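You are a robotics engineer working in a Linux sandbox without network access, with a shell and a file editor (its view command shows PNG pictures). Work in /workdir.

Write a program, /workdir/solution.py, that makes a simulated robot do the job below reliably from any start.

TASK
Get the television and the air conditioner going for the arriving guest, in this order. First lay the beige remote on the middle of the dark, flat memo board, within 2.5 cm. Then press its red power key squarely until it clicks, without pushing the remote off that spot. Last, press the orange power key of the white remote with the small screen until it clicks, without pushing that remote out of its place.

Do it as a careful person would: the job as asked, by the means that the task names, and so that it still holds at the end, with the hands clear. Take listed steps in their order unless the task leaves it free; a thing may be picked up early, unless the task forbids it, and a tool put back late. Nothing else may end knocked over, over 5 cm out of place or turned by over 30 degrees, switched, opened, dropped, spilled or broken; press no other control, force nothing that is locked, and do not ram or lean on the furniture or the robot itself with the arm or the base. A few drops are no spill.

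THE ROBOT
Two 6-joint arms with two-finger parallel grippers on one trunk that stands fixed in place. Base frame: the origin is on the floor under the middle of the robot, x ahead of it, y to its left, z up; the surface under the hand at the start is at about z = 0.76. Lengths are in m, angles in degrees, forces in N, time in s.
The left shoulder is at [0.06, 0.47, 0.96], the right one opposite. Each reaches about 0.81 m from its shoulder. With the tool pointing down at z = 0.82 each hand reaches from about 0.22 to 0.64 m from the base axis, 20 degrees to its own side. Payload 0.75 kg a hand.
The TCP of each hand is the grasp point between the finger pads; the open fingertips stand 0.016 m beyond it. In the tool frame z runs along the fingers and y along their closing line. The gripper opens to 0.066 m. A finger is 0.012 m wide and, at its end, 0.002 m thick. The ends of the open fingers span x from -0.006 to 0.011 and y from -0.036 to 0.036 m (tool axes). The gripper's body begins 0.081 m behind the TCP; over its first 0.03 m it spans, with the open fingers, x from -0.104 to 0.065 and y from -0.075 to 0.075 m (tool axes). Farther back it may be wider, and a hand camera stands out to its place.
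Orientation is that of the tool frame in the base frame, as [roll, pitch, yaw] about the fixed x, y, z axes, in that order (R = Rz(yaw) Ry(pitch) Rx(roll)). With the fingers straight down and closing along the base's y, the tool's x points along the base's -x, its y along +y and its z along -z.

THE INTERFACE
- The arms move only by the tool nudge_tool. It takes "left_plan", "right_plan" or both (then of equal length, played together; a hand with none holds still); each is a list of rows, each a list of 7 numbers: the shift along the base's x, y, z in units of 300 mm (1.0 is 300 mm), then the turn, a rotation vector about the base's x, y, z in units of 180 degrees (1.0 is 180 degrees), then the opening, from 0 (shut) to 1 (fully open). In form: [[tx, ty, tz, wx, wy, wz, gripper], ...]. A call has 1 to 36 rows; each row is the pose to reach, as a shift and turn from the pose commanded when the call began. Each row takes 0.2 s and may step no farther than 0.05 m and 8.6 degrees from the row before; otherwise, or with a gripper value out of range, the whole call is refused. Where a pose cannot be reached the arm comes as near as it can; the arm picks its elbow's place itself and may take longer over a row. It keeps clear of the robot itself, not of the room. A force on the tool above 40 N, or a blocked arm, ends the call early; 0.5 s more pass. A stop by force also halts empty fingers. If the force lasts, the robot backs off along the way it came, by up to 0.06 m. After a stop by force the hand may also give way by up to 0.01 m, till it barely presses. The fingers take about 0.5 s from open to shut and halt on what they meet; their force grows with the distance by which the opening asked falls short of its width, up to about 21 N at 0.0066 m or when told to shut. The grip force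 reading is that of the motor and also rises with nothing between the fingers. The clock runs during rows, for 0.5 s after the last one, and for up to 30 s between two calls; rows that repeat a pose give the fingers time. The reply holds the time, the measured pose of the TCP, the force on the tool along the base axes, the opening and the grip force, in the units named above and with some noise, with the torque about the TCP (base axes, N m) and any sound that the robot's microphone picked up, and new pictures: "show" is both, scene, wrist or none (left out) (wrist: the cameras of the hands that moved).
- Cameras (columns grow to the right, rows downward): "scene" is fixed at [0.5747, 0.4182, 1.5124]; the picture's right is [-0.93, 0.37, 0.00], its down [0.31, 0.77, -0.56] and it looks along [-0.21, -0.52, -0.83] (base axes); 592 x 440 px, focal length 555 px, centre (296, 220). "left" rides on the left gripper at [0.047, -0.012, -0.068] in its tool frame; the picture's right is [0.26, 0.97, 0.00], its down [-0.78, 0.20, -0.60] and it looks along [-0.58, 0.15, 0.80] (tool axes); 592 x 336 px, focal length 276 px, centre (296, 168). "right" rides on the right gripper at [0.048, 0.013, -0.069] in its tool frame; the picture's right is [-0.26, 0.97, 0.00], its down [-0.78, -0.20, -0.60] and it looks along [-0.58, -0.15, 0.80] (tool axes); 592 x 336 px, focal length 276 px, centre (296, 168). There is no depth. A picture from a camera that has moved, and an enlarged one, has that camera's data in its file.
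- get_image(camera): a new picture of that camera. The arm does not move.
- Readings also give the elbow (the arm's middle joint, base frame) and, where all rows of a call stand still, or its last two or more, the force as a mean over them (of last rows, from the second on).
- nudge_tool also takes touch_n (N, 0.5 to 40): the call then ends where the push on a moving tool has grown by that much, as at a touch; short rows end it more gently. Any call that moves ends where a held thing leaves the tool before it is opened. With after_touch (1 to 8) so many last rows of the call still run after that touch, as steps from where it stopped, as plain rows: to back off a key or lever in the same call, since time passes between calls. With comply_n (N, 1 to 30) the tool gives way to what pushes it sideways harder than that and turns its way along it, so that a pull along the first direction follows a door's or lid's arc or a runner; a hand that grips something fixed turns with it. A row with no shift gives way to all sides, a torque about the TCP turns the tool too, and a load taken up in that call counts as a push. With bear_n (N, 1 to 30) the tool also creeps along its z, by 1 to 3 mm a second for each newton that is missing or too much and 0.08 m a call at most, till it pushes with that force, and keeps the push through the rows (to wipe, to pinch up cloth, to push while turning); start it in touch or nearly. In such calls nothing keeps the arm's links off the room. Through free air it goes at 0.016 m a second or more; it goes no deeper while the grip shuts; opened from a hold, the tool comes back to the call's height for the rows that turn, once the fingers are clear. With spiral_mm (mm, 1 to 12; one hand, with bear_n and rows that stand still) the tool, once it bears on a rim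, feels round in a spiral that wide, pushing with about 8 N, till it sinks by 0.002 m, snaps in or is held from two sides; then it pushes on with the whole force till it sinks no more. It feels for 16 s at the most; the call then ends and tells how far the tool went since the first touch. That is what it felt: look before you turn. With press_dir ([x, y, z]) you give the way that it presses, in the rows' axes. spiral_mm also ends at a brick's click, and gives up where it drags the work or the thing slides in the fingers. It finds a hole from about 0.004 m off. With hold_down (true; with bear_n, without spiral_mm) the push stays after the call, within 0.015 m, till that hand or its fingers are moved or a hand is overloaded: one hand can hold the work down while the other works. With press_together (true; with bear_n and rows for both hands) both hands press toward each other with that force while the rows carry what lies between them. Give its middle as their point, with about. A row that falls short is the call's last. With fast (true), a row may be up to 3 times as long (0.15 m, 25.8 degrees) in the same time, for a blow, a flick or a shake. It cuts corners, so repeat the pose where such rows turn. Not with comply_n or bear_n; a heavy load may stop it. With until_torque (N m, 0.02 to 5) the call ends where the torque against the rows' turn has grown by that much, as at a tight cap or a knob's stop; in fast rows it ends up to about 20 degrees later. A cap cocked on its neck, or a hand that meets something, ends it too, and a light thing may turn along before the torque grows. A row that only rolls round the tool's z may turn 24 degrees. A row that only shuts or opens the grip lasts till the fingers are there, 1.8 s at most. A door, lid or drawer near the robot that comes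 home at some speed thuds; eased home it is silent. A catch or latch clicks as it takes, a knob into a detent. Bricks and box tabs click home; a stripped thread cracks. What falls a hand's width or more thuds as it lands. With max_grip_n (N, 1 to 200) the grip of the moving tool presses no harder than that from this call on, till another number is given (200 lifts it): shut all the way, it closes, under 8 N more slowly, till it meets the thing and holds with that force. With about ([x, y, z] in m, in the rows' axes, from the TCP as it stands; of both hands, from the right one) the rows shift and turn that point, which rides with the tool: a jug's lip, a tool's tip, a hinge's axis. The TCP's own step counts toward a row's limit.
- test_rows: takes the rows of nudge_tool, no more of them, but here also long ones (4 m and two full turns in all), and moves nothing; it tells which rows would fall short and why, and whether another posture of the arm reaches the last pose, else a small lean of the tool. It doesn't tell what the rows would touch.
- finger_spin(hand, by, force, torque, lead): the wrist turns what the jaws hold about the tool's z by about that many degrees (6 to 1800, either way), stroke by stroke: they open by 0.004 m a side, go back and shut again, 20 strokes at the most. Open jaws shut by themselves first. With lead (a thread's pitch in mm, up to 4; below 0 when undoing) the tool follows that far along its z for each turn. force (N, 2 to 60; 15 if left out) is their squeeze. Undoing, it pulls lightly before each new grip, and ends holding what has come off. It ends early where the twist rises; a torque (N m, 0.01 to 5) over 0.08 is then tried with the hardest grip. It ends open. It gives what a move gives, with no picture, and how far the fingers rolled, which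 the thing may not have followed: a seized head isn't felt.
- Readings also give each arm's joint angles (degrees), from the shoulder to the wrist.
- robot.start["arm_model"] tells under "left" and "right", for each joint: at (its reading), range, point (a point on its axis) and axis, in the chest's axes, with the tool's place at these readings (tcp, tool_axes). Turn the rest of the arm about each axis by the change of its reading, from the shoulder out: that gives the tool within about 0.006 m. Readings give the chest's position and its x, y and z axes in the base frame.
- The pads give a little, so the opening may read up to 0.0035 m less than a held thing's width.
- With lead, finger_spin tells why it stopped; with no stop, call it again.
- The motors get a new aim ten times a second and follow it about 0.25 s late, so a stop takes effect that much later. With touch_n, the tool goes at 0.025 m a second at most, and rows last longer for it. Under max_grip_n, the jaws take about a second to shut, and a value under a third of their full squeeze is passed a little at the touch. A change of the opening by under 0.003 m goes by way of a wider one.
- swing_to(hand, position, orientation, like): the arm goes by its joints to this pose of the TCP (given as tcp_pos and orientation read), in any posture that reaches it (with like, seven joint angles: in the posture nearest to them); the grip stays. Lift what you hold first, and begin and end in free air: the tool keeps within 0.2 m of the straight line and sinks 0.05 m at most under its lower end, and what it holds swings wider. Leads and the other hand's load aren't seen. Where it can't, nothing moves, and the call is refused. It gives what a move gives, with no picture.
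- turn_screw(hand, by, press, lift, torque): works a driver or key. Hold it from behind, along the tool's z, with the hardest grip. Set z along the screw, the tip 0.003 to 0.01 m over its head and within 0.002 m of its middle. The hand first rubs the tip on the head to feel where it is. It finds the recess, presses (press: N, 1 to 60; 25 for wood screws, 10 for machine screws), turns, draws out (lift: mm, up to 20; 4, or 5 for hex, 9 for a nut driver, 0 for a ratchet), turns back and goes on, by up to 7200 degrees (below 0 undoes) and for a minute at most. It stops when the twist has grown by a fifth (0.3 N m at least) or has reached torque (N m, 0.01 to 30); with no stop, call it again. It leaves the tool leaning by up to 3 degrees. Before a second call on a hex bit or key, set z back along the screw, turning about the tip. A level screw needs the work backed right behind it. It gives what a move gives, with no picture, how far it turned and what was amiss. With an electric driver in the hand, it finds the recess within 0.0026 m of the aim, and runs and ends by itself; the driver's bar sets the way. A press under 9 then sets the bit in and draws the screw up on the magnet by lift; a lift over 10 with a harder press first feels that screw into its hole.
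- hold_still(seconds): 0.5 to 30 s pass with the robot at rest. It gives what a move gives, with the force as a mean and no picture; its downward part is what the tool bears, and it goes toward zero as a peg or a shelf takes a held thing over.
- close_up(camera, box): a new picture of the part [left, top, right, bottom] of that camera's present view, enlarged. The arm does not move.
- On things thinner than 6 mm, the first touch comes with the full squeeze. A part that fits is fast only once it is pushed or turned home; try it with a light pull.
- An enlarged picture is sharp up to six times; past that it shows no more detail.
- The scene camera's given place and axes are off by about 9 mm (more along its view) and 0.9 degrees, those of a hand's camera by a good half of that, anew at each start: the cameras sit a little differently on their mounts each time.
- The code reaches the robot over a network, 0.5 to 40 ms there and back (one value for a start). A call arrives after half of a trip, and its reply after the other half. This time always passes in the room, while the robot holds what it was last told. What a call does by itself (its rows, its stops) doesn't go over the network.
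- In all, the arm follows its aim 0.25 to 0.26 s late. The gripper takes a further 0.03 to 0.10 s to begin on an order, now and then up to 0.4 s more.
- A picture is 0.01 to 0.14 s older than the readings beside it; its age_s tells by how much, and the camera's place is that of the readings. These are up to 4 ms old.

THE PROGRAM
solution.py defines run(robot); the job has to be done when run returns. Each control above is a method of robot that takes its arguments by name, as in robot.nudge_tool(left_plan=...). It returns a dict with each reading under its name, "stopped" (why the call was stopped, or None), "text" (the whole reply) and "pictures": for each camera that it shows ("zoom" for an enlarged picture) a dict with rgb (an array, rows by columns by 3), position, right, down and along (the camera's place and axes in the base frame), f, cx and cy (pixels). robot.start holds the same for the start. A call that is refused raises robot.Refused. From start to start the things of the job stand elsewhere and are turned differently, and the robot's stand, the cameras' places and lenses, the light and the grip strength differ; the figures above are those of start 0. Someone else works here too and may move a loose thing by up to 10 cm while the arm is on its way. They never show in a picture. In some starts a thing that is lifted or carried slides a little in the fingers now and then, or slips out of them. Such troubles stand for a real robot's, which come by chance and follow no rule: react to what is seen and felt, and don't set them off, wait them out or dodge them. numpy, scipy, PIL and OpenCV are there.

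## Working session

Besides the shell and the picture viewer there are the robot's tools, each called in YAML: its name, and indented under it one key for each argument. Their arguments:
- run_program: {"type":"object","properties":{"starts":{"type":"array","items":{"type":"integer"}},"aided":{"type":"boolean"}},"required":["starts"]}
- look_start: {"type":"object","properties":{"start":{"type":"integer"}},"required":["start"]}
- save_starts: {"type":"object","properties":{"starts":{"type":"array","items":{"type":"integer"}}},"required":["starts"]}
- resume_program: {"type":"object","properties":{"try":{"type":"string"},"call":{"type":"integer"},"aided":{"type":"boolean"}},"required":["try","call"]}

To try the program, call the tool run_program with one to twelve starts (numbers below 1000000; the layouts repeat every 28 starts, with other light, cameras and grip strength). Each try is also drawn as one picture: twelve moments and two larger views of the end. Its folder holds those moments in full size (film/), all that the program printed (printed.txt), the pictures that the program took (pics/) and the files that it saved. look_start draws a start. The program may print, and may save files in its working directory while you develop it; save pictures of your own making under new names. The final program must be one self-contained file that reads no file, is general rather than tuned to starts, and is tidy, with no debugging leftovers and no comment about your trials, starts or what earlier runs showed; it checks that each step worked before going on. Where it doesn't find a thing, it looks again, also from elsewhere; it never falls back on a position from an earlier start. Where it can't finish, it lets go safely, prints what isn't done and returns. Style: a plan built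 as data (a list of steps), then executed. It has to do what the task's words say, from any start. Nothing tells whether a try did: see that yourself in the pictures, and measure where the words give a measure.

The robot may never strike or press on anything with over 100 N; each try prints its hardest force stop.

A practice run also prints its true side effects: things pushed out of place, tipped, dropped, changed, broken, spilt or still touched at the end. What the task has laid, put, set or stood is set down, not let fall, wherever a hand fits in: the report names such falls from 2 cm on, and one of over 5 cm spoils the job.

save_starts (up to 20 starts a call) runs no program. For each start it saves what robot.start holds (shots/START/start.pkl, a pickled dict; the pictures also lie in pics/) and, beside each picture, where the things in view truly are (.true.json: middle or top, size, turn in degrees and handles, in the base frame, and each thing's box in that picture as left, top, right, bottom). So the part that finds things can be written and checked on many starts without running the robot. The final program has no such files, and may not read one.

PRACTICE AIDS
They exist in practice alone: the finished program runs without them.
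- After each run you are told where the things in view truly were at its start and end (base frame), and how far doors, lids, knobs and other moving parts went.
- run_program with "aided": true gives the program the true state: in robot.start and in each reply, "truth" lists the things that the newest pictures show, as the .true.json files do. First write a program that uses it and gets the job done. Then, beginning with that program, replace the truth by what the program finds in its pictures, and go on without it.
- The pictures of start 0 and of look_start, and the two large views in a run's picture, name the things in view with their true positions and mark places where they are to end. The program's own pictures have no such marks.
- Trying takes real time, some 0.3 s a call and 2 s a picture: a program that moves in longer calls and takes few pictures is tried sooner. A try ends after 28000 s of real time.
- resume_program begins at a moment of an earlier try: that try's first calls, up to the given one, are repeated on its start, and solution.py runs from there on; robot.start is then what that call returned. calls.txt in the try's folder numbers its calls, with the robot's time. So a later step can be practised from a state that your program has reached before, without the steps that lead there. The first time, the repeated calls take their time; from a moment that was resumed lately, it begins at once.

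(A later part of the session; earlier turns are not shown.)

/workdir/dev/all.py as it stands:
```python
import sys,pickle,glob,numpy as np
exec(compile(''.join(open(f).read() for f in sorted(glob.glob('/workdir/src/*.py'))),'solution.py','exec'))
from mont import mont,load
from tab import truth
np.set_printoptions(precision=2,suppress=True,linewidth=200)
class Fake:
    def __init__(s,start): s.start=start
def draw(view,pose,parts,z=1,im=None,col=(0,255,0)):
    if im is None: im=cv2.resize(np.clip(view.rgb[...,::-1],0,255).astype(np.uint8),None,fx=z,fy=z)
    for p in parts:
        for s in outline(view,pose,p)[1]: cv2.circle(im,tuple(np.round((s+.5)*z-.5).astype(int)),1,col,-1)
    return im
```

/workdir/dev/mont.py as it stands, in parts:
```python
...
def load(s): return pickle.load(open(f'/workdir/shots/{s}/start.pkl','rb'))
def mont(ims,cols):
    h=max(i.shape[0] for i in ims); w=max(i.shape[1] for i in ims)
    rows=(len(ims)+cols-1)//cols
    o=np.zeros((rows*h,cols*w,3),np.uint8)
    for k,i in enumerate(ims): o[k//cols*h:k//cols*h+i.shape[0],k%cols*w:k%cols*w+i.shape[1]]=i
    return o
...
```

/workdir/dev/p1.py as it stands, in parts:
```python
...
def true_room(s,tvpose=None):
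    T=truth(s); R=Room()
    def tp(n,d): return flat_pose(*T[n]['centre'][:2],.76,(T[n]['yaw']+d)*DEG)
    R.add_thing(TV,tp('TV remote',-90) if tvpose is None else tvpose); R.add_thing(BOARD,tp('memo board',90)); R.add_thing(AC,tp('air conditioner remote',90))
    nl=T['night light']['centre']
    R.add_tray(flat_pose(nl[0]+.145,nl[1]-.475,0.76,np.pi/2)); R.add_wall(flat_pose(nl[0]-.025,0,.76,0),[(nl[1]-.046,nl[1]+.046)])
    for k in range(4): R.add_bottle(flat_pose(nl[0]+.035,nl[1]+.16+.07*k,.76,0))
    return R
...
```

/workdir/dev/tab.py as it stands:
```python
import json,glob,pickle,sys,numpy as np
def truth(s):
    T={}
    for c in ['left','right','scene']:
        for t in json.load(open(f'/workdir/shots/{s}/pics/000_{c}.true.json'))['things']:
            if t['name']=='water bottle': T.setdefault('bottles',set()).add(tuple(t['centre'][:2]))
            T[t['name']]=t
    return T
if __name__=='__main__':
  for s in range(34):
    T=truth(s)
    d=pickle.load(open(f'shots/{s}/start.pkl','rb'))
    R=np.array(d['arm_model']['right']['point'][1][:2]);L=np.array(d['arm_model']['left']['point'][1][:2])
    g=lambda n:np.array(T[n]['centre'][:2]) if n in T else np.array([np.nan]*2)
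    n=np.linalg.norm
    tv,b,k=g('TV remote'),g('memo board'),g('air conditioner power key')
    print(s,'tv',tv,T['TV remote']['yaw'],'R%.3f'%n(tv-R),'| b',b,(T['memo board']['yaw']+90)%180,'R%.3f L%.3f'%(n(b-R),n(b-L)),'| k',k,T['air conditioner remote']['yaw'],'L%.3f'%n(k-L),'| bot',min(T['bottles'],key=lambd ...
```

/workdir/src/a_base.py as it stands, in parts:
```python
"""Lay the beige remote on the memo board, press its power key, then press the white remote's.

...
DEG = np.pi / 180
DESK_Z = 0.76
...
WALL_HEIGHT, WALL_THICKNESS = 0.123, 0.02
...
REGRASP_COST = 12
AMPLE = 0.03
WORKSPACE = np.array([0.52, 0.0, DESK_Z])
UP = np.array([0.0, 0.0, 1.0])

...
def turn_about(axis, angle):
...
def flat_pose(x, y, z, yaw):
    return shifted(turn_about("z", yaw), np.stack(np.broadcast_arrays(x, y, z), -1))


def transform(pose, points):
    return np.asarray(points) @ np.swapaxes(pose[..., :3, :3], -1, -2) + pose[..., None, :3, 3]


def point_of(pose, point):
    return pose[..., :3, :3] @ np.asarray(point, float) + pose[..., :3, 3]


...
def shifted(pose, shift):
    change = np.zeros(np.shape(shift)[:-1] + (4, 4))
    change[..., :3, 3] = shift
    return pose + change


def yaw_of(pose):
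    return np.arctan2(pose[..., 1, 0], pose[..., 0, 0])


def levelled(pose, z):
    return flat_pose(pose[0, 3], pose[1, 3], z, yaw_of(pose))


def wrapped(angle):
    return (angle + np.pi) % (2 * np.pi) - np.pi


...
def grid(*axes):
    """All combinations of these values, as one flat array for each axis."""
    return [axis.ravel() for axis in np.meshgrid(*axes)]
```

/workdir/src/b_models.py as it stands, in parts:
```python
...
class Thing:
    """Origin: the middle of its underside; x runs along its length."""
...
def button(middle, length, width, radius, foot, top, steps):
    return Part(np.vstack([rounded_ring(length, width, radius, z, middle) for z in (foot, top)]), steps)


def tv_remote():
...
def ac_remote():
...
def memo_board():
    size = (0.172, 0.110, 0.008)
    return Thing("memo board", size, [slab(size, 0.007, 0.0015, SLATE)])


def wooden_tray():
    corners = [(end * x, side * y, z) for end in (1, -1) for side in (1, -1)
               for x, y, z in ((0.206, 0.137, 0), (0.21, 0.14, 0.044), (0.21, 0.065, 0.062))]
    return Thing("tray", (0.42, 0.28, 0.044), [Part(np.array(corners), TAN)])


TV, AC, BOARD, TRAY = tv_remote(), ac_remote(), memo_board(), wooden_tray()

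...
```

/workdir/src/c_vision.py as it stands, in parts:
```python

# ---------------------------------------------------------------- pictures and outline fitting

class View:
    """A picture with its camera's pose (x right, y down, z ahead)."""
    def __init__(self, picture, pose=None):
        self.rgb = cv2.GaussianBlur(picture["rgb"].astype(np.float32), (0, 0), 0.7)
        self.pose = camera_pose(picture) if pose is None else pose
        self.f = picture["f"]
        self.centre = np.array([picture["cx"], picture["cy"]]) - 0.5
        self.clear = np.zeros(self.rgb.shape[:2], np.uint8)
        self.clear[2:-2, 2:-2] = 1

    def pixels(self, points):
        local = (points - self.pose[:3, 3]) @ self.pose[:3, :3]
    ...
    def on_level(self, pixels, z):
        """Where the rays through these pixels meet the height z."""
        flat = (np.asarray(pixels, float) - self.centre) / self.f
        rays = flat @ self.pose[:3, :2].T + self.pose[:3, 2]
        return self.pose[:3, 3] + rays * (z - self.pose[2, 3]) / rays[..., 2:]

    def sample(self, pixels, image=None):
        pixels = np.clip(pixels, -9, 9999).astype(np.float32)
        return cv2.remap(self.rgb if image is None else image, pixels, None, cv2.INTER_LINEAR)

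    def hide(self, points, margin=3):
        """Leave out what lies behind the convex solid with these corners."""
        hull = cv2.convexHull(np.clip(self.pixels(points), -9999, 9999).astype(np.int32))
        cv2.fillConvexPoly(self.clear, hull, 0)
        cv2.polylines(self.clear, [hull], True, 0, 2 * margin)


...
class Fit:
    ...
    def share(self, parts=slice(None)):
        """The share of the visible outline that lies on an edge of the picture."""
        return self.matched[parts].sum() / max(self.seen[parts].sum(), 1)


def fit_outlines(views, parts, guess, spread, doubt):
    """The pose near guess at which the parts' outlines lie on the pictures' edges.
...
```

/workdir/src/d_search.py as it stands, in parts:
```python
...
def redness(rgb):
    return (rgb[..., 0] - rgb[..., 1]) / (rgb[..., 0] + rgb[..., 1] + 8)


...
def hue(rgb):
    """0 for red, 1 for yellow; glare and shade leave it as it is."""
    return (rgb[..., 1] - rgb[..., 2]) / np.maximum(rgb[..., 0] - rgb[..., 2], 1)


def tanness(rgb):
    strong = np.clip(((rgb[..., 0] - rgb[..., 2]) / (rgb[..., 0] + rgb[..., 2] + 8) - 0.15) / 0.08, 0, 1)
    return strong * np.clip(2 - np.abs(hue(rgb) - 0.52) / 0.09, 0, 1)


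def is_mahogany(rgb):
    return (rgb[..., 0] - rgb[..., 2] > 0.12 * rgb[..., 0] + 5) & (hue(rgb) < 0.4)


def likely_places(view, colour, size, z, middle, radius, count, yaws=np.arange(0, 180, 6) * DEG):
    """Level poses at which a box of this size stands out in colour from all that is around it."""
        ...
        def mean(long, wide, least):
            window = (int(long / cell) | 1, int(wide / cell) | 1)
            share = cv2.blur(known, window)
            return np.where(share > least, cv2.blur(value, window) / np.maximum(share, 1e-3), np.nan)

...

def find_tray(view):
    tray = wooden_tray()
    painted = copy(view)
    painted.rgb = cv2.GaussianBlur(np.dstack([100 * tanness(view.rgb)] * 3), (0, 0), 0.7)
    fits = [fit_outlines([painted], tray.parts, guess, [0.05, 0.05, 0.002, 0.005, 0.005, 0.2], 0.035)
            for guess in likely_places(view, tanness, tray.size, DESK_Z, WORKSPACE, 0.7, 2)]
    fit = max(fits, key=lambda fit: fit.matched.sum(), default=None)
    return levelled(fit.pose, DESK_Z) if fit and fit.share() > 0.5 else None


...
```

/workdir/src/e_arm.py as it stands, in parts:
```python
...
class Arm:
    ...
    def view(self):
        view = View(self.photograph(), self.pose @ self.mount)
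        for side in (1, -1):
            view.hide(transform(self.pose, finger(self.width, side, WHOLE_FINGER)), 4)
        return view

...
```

```bash
cd /workdir; python3 - <<'E'
p='/workdir/src/c_vision.py'; s=open(p).read()
s=s.replace('''        self.clear[2:-2, 2:-2] = 1
''','''        self.clear[2:-2, 2:-2] = 1
        self.hidden = []
''')
s=s.replace('''        hull = cv2.convexHull(np.clip(self.pixels(points), -9999, 9999).astype(np.int32))
''','''        self.hidden.append(points)
        hull = cv2.convexHull(np.clip(self.pixels(points), -9999, 9999).astype(np.int32))
''')
s=s.replace('''    def hide(self''','''    def colours(self, points):
        return self.sample(self.pixels(points)[None])[0]

    def shows(self, points):
        return self.sample(self.pixels(points)[None], self.clear)[0] > 0

    def hide(self''')
open(p,'w').write(s)

p='/workdir/src/d_search.py'; s=open(p).read()
s=s[:s.index('def find_tray')]
s+='''def best_fit(view, thing, guesses, doubt=0.008):
    """The pose near one of the guesses at which the thing is surely seen, or None."""
    fits = [fit_outlines([view], thing.parts, guess, [0.02, 0.02, 0.02, 0.06, 0.06, 0.1], doubt) for guess in guesses]
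    fits = [fit for fit in fits if fit.seen.sum() >= 20 and fit.share() > 0.6 and fit.pose[2, 2] > 0.9
            and key_looks_right(view, thing, fit.pose)]
    return max(fits, key=lambda fit: fit.matched.sum()).pose if fits else None


def key_looks_right(view, thing, pose):
    """False if the power key's place is in view and shows no red or orange."""
    if thing.key is None:
        return True
    spots = transform(pose, np.add(thing.key, [(0, 0, 0), (0.002, 0, 0), (-0.002, 0, 0), (0, 0.002, 0), (0, -0.002, 0)]))
    return not view.shows(spots).all() or np.median(hue(view.colours(spots))) < 0.6


def enlarge(robot, camera, view, points):
    """A close-up of the part of the view that holds these points."""
    pixels, size = view.pixels(points), np.array(view.clear.shape[::-1])
    half = size * np.clip((np.ptp(pixels, axis=0) / size).max() * 0.65, 0.09, 0.5)
    middle = np.clip((pixels.min(0) + pixels.max(0)) / 2, half, size - half)
    box = np.r_[middle - half, middle + half].round().astype(int).tolist()
    closer = View(robot.close_up(camera=camera, box=box)["pictures"]["zoom"], view.pose)
    for solid in view.hidden:
        closer.hide(solid, 6)
    return closer


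def find_thing(robot, camera, view, thing):
    """Search the whole desk for a thing and confirm it in a close-up; None if it isn't in view."""
    body = thing.parts[:1]
    colour = slateness if thing is BOARD else paleness
    fits = [max((fit_outlines([view], thing.parts, place @ turn_about("z", flip), [0.02] * 5 + [0.1], 0.01)
                 for flip in (0, np.pi)), key=Fit.share)
            for place in likely_places(view, colour, thing.size, DESK_Z, WORKSPACE, 0.36, 6)]
    for fit in sorted(fits, key=lambda fit: -fit.matched.sum() / (fit.seen.sum() + 10))[:3]:
        closer = enlarge(robot, camera, view, transform(fit.pose, body[0].points))
        pose = best_fit(closer, thing, [fit.pose, fit.pose @ turn_about("z", np.pi)], 0.005)
        if pose is not None:
            return pose
    return None


def put_on_level(view, thing, pose, z):
    """The level pose at height z that the camera sees in the same direction."""
    top = view.on_level(view.pixels(point_of(pose, thing.size[2] * UP)), z + thing.size[2])
    return flat_pose(top[0], top[1], z, yaw_of(pose))


def find_tray(view):
    painted = copy(view)
    painted.rgb = cv2.GaussianBlur(np.dstack([100 * tanness(view.rgb)] * 3), (0, 0), 0.7)
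    places = [place for yaws in np.arange(0, 180, 7.5).reshape(4, -1)
              for place in likely_places(view, tanness, TRAY.size, DESK_Z, WORKSPACE, 0.7, 1, yaws * DEG)]
    fits = [fit_outlines([painted], TRAY.parts, place, [0.05, 0.05, 0.002, 0.005, 0.005, 0.2], 0.035)
            for place in places]
    fit = max(fits, key=lambda fit: fit.matched.sum(), default=None)
    return levelled(fit.pose, DESK_Z) if fit and fit.share() > 0.5 else None


def find_wall(view):
    """The pose of the face of the desk's back wall (x points out of it), from its rear top edge."""
    x, yaw = grid(np.arange(0.15, 0.5, 0.002), np.arange(-8, 8.1, 0.5) * DEG)
    along = np.arange(-0.6, 0.6, 0.01)
    wood = cv2.GaussianBlur(np.float32(is_mahogany(view.rgb)), (0, 0), 1.0)
    score = 0
    for side in (1, -1):
        edge = np.c_[np.full_like(along, side * 0.004 - WALL_THICKNESS), along, np.full_like(along, WALL_HEIGHT)]
        pixels = view.pixels(transform(flat_pose(x, 0, DESK_Z, yaw), edge))
        score = score + side * np.where(view.sample(pixels, view.clear), view.sample(pixels, wood), np.nan)
    score = np.nansum(score, 1)
    best = score.argmax()
    return flat_pose(x[best], 0, DESK_Z, yaw[best]) if score[best] > 12 else None


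def find_bottles(view):
    """Bottles show as a round white lid over a column that hides the desk."""
    column = np.array(grid((-0.015, 0.015), (-0.015, 0.015), np.arange(0.01, 0.13, 0.01))).T
    places = []
    for lid in likely_places(view, paleness, (0.028, 0.028, 0.015), DESK_Z + 0.163, WORKSPACE, 0.45, 14, [0.0]):
        fit = fit_outlines([view], BOTTLE.parts[:1], levelled(lid, DESK_Z), [0.01, 0.01] + [0.001] * 4, 0.006)
        is_white = view.colours(transform(fit.pose, [BOTTLE.size[2] * UP])).min() > 150
        if is_white and fit.share() > 0.6 and np.mean(redness(view.colours(transform(fit.pose, column))) < 0.2) > 0.8:
            places.append(levelled(fit.pose, DESK_Z))
    return places


def find_wall_fittings(view, wall):
    """The stretches (from, to) along the wall in which something pale covers it."""
    along, up = np.meshgrid(np.arange(-0.6, 0.6, 0.004), np.arange(0.06, 0.11, 0.005))
    pixels = view.pixels(transform(wall, np.dstack([0 * up, along, up])))
    colours = view.sample(pixels)
    covered = (~is_mahogany(colours) & (colours[..., 1] > 60) & (view.sample(pixels, view.clear) > 0)).mean(0) > 0.5
    ends = along[0, np.flatnonzero(np.diff(np.r_[0, covered[:-1], 0]))].reshape(-1, 2)
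    return [(start, end) for start, end in ends if end - start > 0.02]


def find_clutter(view, wall):
    """A map of the desk before the wall: how far each cell is from anything but bare wood."""
    out, along = np.meshgrid(np.arange(0, 0.6, MAP_CELL), np.arange(-0.5, 0.5, MAP_CELL), indexing="ij")
    pixels = view.pixels(transform(wall, np.dstack([out, along, np.full_like(out, 0.008)])))
    covered = ~is_mahogany(view.sample(pixels)) & (view.sample(pixels, view.clear) > 0)
    covered &= view.sample(pixels)[..., 1] > 25
    covered = cv2.morphologyEx(np.uint8(covered), cv2.MORPH_OPEN, np.ones((5, 5)))
    return MAP_CELL * (cv2.distanceTransform(1 - covered, cv2.DIST_L2, 5) - 1)
'''
open(p,'w').write(s)

p='/workdir/src/b_models.py'; s=open(p).read()
s=s.replace('TV, AC, BOARD, TRAY = tv_remote(), ac_remote(), memo_board(), wooden_tray()','''def water_bottle():
    parts = [button((0, 0), 0.03, 0.03, 0.015, 0.163, 0.178, [(0.3, 0.3, 0.3)]),
             button((0, 0), 0.058, 0.058, 0.029, 0, 0.15, [])]
    return Thing("bottle", (0.058, 0.058, 0.178), parts)


TV, AC, BOARD, TRAY, BOTTLE = tv_remote(), ac_remote(), memo_board(), wooden_tray(), water_bottle()''')
open(p,'w').write(s)
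p='/workdir/src/a_base.py'; s=open(p).read()
s=s.replace('AMPLE = 0.03\n','AMPLE = 0.03\nMAP_CELL = 0.004\n')
open(p,'w').write(s)
E
cat > dev/s2.py <<'E'
from all import *
import time
ims=[]
class NoZoom:
    def __init__(s,p): s.p=p
    def close_up(s,camera,box):
        l,t,r,b=box; k=592/(r-l); M=np.array([[k,0,(0.5-l)*k-.5],[0,k,(0.5-t)*k-.5]])
        return {'pictures':{'zoom':{**s.p,'rgb':cv2.warpAffine(s.p['rgb'],M,(592,440),flags=cv2.INTER_CUBIC),'f':s.p['f']*k,'cx':(s.p['cx']-l)*k,'cy':(s.p['cy']-t)*k}}}
for s in range(34):
    T=truth(s); pic=load(s)['pictures']['scene']; v=View(pic); t0=time.time()
    t=T['memo board']; p0=flat_pose(*t['centre'][:2],0.76,(t['yaw']+90)*DEG)
    P=find_thing(NoZoom(pic),'scene',v,BOARD); dz=P[2,3]-.76
    v.pose[2,3]-=dz; off=P[:3,3]-p0[:3,3]; off[2]=0
    nl=T['night light']['centre']; pt=flat_pose(nl[0]+.145,nl[1]-.475,0.76,np.pi/2)
    F=find_tray(v); W=find_wall(v); Bs=find_bottles(v)
    edge=point_of(F,[.21*np.sign(F[1,0]),0,0])[1]-off[1]-(nl[1]-.265) if F is not None else 9
    if F is not None: v.hide(transform(F,TRAY.parts[0].points))
    o=''
    for th,n,d in ((TV,'TV remote',-90),(AC,'air conditioner remote',90)):
        p=find_thing(NoZoom(pic),'scene',v,th)
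        if p is None: o+=' None'; continue
        p=put_on_level(v,th,p,.76); o+=' (%.0f %.0f %.0f)'%(*((p[:2,3]-off[:2]-T[n]['centre'][:2])*1e3),wrapped(yaw_of(p)-(T[n]['yaw']+d)*DEG)/DEG)
        v.hide(transform(p,th.parts[0].points))
    v.hide(transform(shifted(P,[0,0,-dz]),BOARD.parts[0].points))
    for b in Bs: v.hide(transform(b,np.vstack([p.points for p in BOTTLE.parts])))
    print(s,o,'edge %.1f'%(edge*1e3),'wall %.0f'%((point_of(W,[0,nl[1],0])[0]-off[0]-nl[0]+.025)*1e3),[tuple(int((x-nl[1]-off[1])*1e3) for x in r) for r in find_wall_fittings(v,W) if abs(r[0]-nl[1])<.25],
      [tuple(((b[:2,3]-off[:2]-nl[:2])*1e3).round().astype(int).tolist()) for b in sorted(Bs,key=lambda b:b[1,3])],'%.1fs'%(time.time()-t0))
    if s<12: ims.append(cv2.cvtColor(np.clip(find_clutter(v,W)*5000,0,255).astype(np.uint8),cv2.COLOR_GRAY2BGR))
cv2.imwrite('m1.png',mont(ims,4))
E
cd dev; python3 s2.py
```

```text
0  (2 -2 0) (-1 1 0) edge 1.0 wall 4 [(-176, -96), (-56, 35)] [(37, 164), (32, 233), (36, 302)] 3.7s
1  (1 0 -0) None edge -1.0 wall -2 [(-36, 51)] [(30, 163), (25, 234), (29, 306), (23, 377)] 3.9s
2  None (1 0 -0) edge 5.3 wall -2 [(-63, 36)] [(32, 157), (27, 228), (32, 298)] 3.7s
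3  (-0 -0 -0) (2 -1 -1) edge 3.2 wall 0 [(-37, 50)] [(35, 162), (30, 232), (36, 302), (31, 372)] 3.4s
4  (-1 -1 -1) None edge 4.8 wall 2 [(-51, 36)] [(33, 157)] 3.5s
5  (-0 -0 -0) None edge 1.1 wall -5 [(-36, 55)] [(47, 157), (34, 164), (44, 226), (30, 234), (37, 303), (34, 372)] 3.5s
6  (-1 -2 -1) None edge 2.9 wall 4 [(-44, 47), (223, 247)] [(44, 164)] 3.4s
7  None None edge 2.5 wall 5 [(-44, 47)] [(41, 166), (31, 233), (43, 304)] 3.6s
8  (-1 -0 -0) None edge 3.3 wall 4 [(-40, 47), (159, 203), (259, 279)] [(42, 300), (38, 368)] 3.5s
9  (-1 0 -0) None edge 2.1 wall -1 [(-34, 53)] [(39, 163), (36, 232), (54, 292)] 3.4s
10  (2 0 0) (1 0 -0) edge 1.4 wall -3 [(-37, 50), (190, 222)] [(25, 233), (30, 304)] 3.3s
11  (1 -0 0) (-1 -0 -0) edge 3.1 wall 3 [(-41, 46)] [(25, 231), (30, 302)] 3.2s
12  (0 -1 0) (-1 0 0) edge 2.4 wall -2 [(-39, 48)] [(31, 161), (25, 232), (30, 302), (24, 373)] 3.2s
13  (-1 -1 -0) None edge 1.7 wall 3 [(-43, 44)] [(36, 162), (39, 231)] 3.4s
14  (1 -1 -0) (-1 1 -0) edge 2.7 wall 1 [(-40, 47)] [(30, 161), (24, 232), (29, 303)] 3.2s
15  (-1 -2 -0) (1 0 -1) edge 2.8 wall 3 [(-169, -89), (-49, 42)] [(39, 161), (32, 231)] 3.2s
16  (1 -0 -0) None edge 4.6 wall -2 [(-45, 42)] [(33, 160), (37, 230)] 3.1s
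17  (0 -0 -1) None edge 1.4 wall 3 [(-53, 38)] [(34, 160), (30, 230), (34, 300), (30, 370), (107, 405)] 3.1s
18  (-1 -2 -0) (1 2 1) edge 0.3 wall -1 [(-48, 39)] [(41, 164), (37, 233), (43, 302)] 3.0s
19  (-1 0 -0) None edge -0.8 wall -4 [(-28, 63)] [(32, 167), (26, 239), (31, 311), (25, 383)] 3.1s
20  (0 0 -0) (0 0 0) edge 6.3 wall 2 [(-53, 38)] [(35, 159), (33, 231), (35, 299)] 3.0s
21  (-2 -1 -0) None edge -0.2 wall 3 [(-37, 50)] [(36, 161), (32, 230), (39, 299)] 3.2s
22  (1 0 0) None edge 1.9 wall -3 [(-49, -1), (2, 38)] [(35, 160), (29, 229)] 3.2s
23  (2 0 0) None edge -0.7 wall 4 [(-35, 52)] [(37, 155), (32, 302)] 3.2s
24  None (1 -1 -1) edge -0.5 wall 4 [(-27, 60)] [] 3.3s
25  (-1 0 -1) (1 -1 -1) edge 0.9 wall 3 [(-38, 45)] [(36, 161), (32, 230)] 3.0s
26  (1 -1 -0) (-0 0 0) edge 3.6 wall -0 [(-48, 43)] [(39, 162), (34, 231)] 3.0s
27  (1 2 -1) (3 -0 -1) edge 1.2 wall 4 [(-32, 55)] [(37, 162), (34, 232), (39, 302)] 3.2s
28  (3 -1 -0) None edge -2.5 wall -3 [(-39, 52)] [(27, 162), (19, 235), (23, 307)] 3.3s
29  (3 -0 0) None edge 0.5 wall -1 [(-41, 46)] [(32, 298), (17, 308)] 3.4s
30  (1 0 0) (1 1 0) edge 2.4 wall -2 [(-44, 43)] [(31, 161), (27, 231)] 3.4s
31  (3 0 1) (-1 3 1) edge 4.7 wall -0 [(-43, 44)] [(29, 159), (22, 230), (26, 300)] 3.0sTraceback (most recent call last):
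  File "/workdir/dev/s2.py", line 12, in <module>
    P=find_thing(NoZoom(pic),'scene',v,BOARD); dz=P[2,3]-.76
                                                  ~^^^^^
TypeError: 'NoneType' object is not subscriptable
```

View /workdir/dev/m1.png

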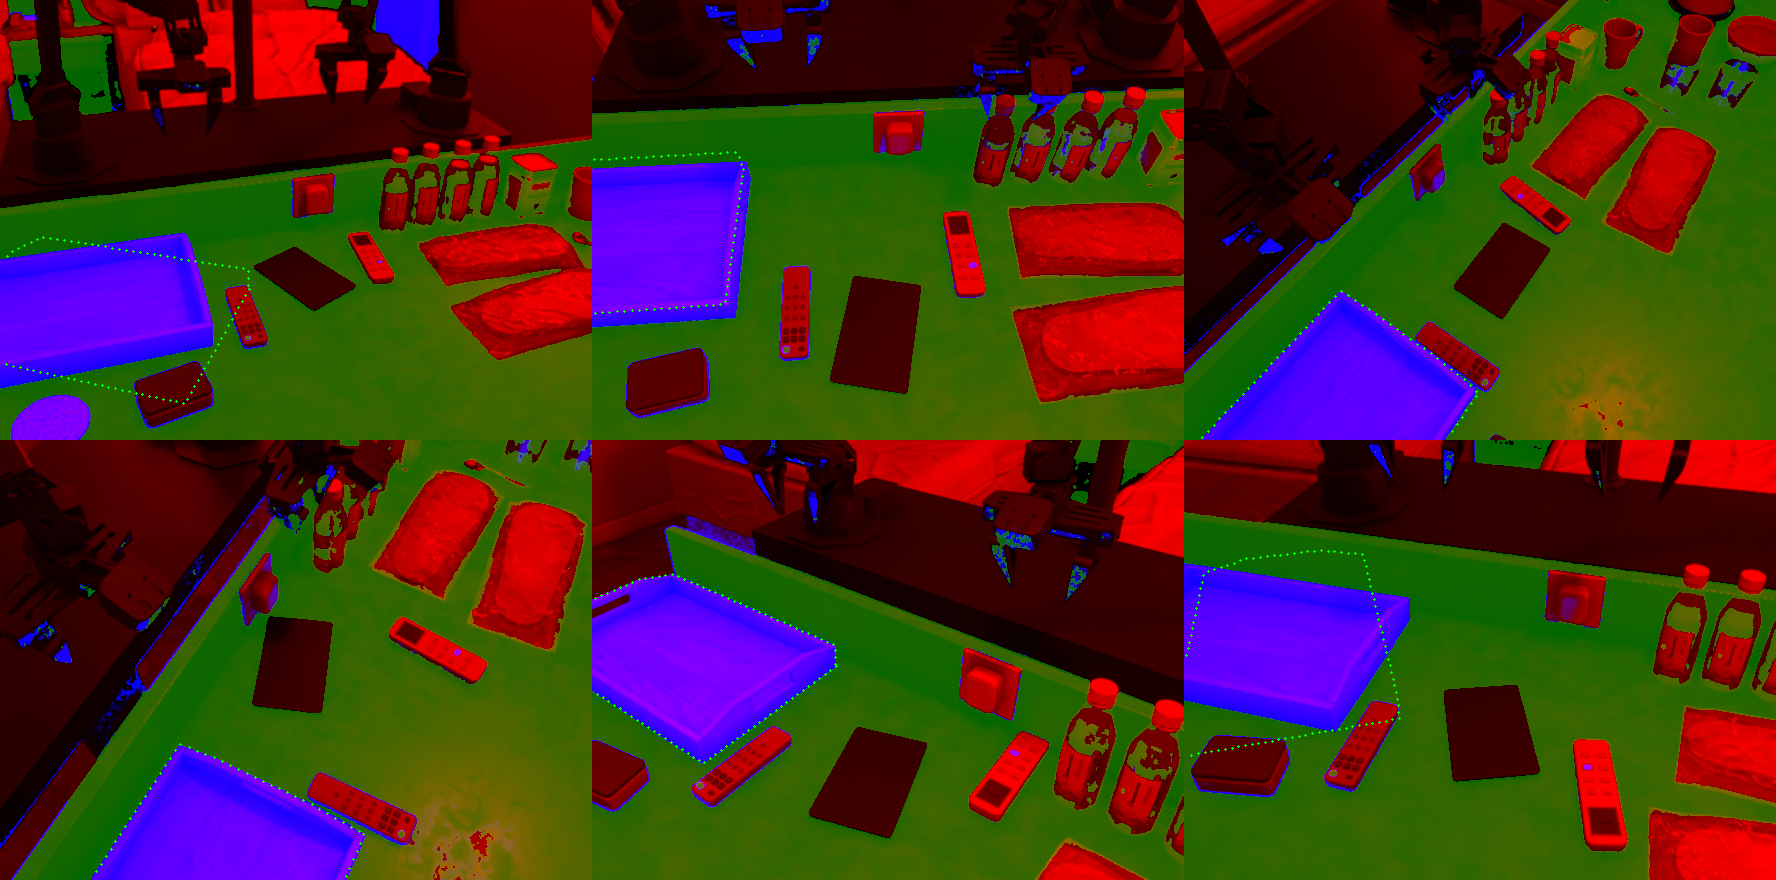

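```bash
cd /workdir && ls . src dev runs && wc -l src/*.py && cat src/a_base.py src/b_models.py
```

```text
.:
dev
pics
runs
shots
solution.py
src
start0

dev:
D.pkl
__pycache__
all.py
c1.py
ex.py
fr.py
g1.py
g2.py
g3.py
g4.py
g5.py
g6.py
geo.py
grip.py
k1.py
k2.py
kin.py
m1.png
m2.png
mm.py
mont.py
p1.py
p1a.txt
p1b.txt
rec.py
rect.py
s1.py
s2.py
tab.py
tip.py

runs:
003_start0
004_start3
005_start6
006_start6

src:
a_base.py
b_models.py
c_vision.py
d_search.py
e_arm.py
f_plan.py
  116 src/a_base.py
  101 src/b_models.py
  146 src/c_vision.py
  173 src/d_search.py
  134 src/e_arm.py
  239 src/f_plan.py
  909 total
"""Lay the beige remote on the memo board, press its power key, then press the white remote's.

The scene camera finds the things and the obstacles. The hand cameras, calibrated on their own
fingertips, guide every grasp, set-down and key press. Lengths are in m, angles in rad.
"""
from copy import copy
from dataclasses import dataclass, field
from itertools import product

import cv2
import numpy as np
from scipy.spatial.transform import Rotation

DEG = np.pi / 180
DESK_Z = 0.76
OPEN = 0.066
WALL_HEIGHT, WALL_THICKNESS = 0.123, 0.02
STRADDLE = 0.046
STANDOFF = 0.085
CARRY_HEIGHT = 0.026
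REGRASP_COST = 12
AMPLE = 0.03
MAP_CELL = 0.004
WORKSPACE = np.array([0.52, 0.0, DESK_Z])
UP = np.array([0.0, 0.0, 1.0])


class Setback(Exception):
    """A step did not work out; it may be tried again after a fresh look."""


class GiveUp(Exception):
    """The job cannot be finished safely."""


# ---------------------------------------------------------------- poses (4 x 4 matrices)

def make_pose(position=(0, 0, 0), turn=(0, 0, 0)):
    """Pose(s) from position(s) and rotation vector(s)."""
    position, turn = np.broadcast_arrays(np.asarray(position, float), np.asarray(turn, float))
    pose = np.zeros(position.shape[:-1] + (4, 4))
    matrices = Rotation.from_rotvec(turn.reshape(-1, 3).copy()).as_matrix()
    pose[..., :3, :3] = matrices.reshape(position.shape + (3,))
    pose[..., :3, 3] = position
    pose[..., 3, 3] = 1
    return pose


def turn_about(axis, angle):
    i, j = {"x": (1, 2), "y": (2, 0), "z": (0, 1)}[axis]
    pose = np.tile(np.eye(4), np.shape(angle) + (1, 1))
    pose[..., i, i] = pose[..., j, j] = np.cos(angle)
    pose[..., j, i] = np.sin(angle)
    pose[..., i, j] = -pose[..., j, i]
    return pose


def flat_pose(x, y, z, yaw):
    return shifted(turn_about("z", yaw), np.stack(np.broadcast_arrays(x, y, z), -1))


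def transform(pose, points):
    return np.asarray(points) @ np.swapaxes(pose[..., :3, :3], -1, -2) + pose[..., None, :3, 3]


def point_of(pose, point):
    return pose[..., :3, :3] @ np.asarray(point, float) + pose[..., :3, 3]


def adjusted(pose, change):
    """The pose shifted by change[:3] and turned about its own origin by change[3:], in base axes."""
    result = make_pose(turn=change[3:]) @ pose
    result[:3, 3] = pose[:3, 3] + change[:3]
    return result


def difference(pose, other):
    """The change with which adjusted() takes other to pose."""
    turn = Rotation.from_matrix(pose[:3, :3] @ other[:3, :3].T).as_rotvec()
    return np.r_[pose[:3, 3] - other[:3, 3], turn]


def line(start, goal, step=0.015):
    """Poses at even steps along the straight way from start to goal."""
    change = difference(goal, start)
    count = int(max(np.linalg.norm(change[:3]), 0.15 * np.linalg.norm(change[3:])) / step) + 1
    return np.array([adjusted(start, change * (k + 1) / count) for k in range(count)])


def shifted(pose, shift):
    change = np.zeros(np.shape(shift)[:-1] + (4, 4))
    change[..., :3, 3] = shift
    return pose + change


def yaw_of(pose):
    return np.arctan2(pose[..., 1, 0], pose[..., 0, 0])


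def levelled(pose, z):
    return flat_pose(pose[0, 3], pose[1, 3], z, yaw_of(pose))


def wrapped(angle):
    return (angle + np.pi) % (2 * np.pi) - np.pi


def gap_between(pose, other):
    """Level distance between the origins."""
    return np.linalg.norm(pose[..., :2, 3] - other[..., :2, 3], axis=-1)



def grid(*axes):
    """All combinations of these values, as one flat array for each axis."""
    return [axis.ravel() for axis in np.meshgrid(*axes)]

# ---------------------------------------------------------------- what the things look like

PALE = [(0, 1, 0), (0.7, 0, -0.7)]
DARK = [(-0.5, -0.8, -0.3)]
WARM = [(0.2, -0.7, -0.7)]
SLATE = [(-0.8, 0.2, 0.55)]
TAN = [(0, 1, 0)]
BLACK = [(-1, 0, 0)]


@dataclass
class Part:
    """A convex solid, and the colour steps (inside minus outside) that may mark its outline."""
    points: np.ndarray
    steps: list
    cut_z: float = -1.0  # below this the solid is only a cut through something larger


@dataclass(eq=False)
class Thing:
    """Origin: the middle of its underside; x runs along its length."""
    name: str
    size: tuple
    parts: list
    key: tuple = None


def rounded_ring(length, width, radius, z, middle=(0, 0)):
    angle = np.concatenate([np.linspace(k, k + 1, 5) for k in range(4)]) * np.pi / 2
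    sx, sy = np.repeat([1, -1, -1, 1], 5), np.repeat([1, 1, -1, -1], 5)
    return np.c_[middle[0] + sx * (length / 2 - radius) + radius * np.cos(angle),
                 middle[1] + sy * (width / 2 - radius) + radius * np.sin(angle), np.full(20, z)]


def slab(size, radius, bevel, steps):
    length, width, height = size
    levels = [(0, 1), (0.3, 0.3), (1, 0)]
    rings = [rounded_ring(length - 2 * inset * bevel, width - 2 * inset * bevel, radius - inset * bevel, z)
             for depth, inset in levels for z in (depth * bevel, height - depth * bevel)]
    return Part(np.vstack(rings), steps)


def button(middle, length, width, radius, foot, top, steps):
    return Part(np.vstack([rounded_ring(length, width, radius, z, middle) for z in (foot, top)]), steps)


def tv_remote():
    size, foot, top = (0.148, 0.0398, 0.0165), 0.0165, 0.0177
    parts = [slab(size, 0.006, 0.003, PALE),
             button((0.063, -0.0108), 0.0081, 0.0092, 0.003, foot, top, WARM),
             button((0.063, 0.0108), 0.0061, 0.0092, 0.003, foot, top, DARK)]
    parts += [button((x, y), 0.0096, 0.0091, 0.003, foot, top, DARK)
              for x in (0.048, 0.0355) for y in (-0.0115, 0, 0.0115)]
    return Thing("beige remote", size, parts, key=(0.063, -0.0108, top))


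def ac_remote():
    size, foot, top = (0.1578, 0.0446, 0.0185), 0.0185, 0.0197
    parts = [slab(size, 0.0083, 0.0022, PALE),
             button((-0.030, -0.0095), 0.0092, 0.0126, 0.0032, foot, top, WARM),
             button((0.0491, 0), 0.0395, 0.0337, 0.0001, foot, foot + 0.0002, DARK),
             button((0.0491, 0), 0.0347, 0.0298, 0.0001, foot, foot + 0.0004, DARK)]
    parts += [button((x, y), 0.0094, 0.0127, 0.0032, foot, top, DARK)
              for x in (-0.051, -0.030, -0.011, 0.008) for y in (-0.0095, 0.0095) if x != -0.030 or y > 0]
    return Thing("white remote", size, parts, key=(-0.030, -0.0095, top))



def memo_board():
    size = (0.172, 0.110, 0.008)
    return Thing("memo board", size, [slab(size, 0.007, 0.0015, SLATE)])


def wooden_tray():
    corners = [(end * x, side * y, z) for end in (1, -1) for side in (1, -1)
               for x, y, z in ((0.206, 0.137, 0), (0.21, 0.14, 0.044), (0.21, 0.065, 0.062))]
    return Thing("tray", (0.42, 0.28, 0.044), [Part(np.array(corners), TAN)])


def water_bottle():
    parts = [button((0, 0), 0.03, 0.03, 0.015, 0.163, 0.178, [(0.3, 0.3, 0.3)]),
             button((0, 0), 0.058, 0.058, 0.029, 0, 0.15, [])]
    return Thing("bottle", (0.058, 0.058, 0.178), parts)


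TV, AC, BOARD, TRAY, BOTTLE = tv_remote(), ac_remote(), memo_board(), wooden_tray(), water_bottle()


def finger(width, side, sections):
    """Corners of one finger in the tool's frame, from sections (z, x range, y range off its inner face)."""
    return np.array([[x, side * (width / 2 + y), z] for z, xs, ys in sections for x in xs for y in ys])


FINGERTIP = [(0.016, (-0.0024, 0.0075), (0, 0.0021)), (-0.009, (-0.0115, 0.0127), (0.0022, 0.0125))]
WHOLE_FINGER = [(0.016, (-0.003, 0.008), (0, 0.0025)), (-0.024, (-0.018, 0.018), (0.003, 0.02)),
                (-0.044, (-0.026, 0.029), (0.004, 0.026))]


def fingertips(width):
    return [Part(finger(width, side, FINGERTIP), BLACK, cut_z=-0.0085) for side in (1, -1)]
```

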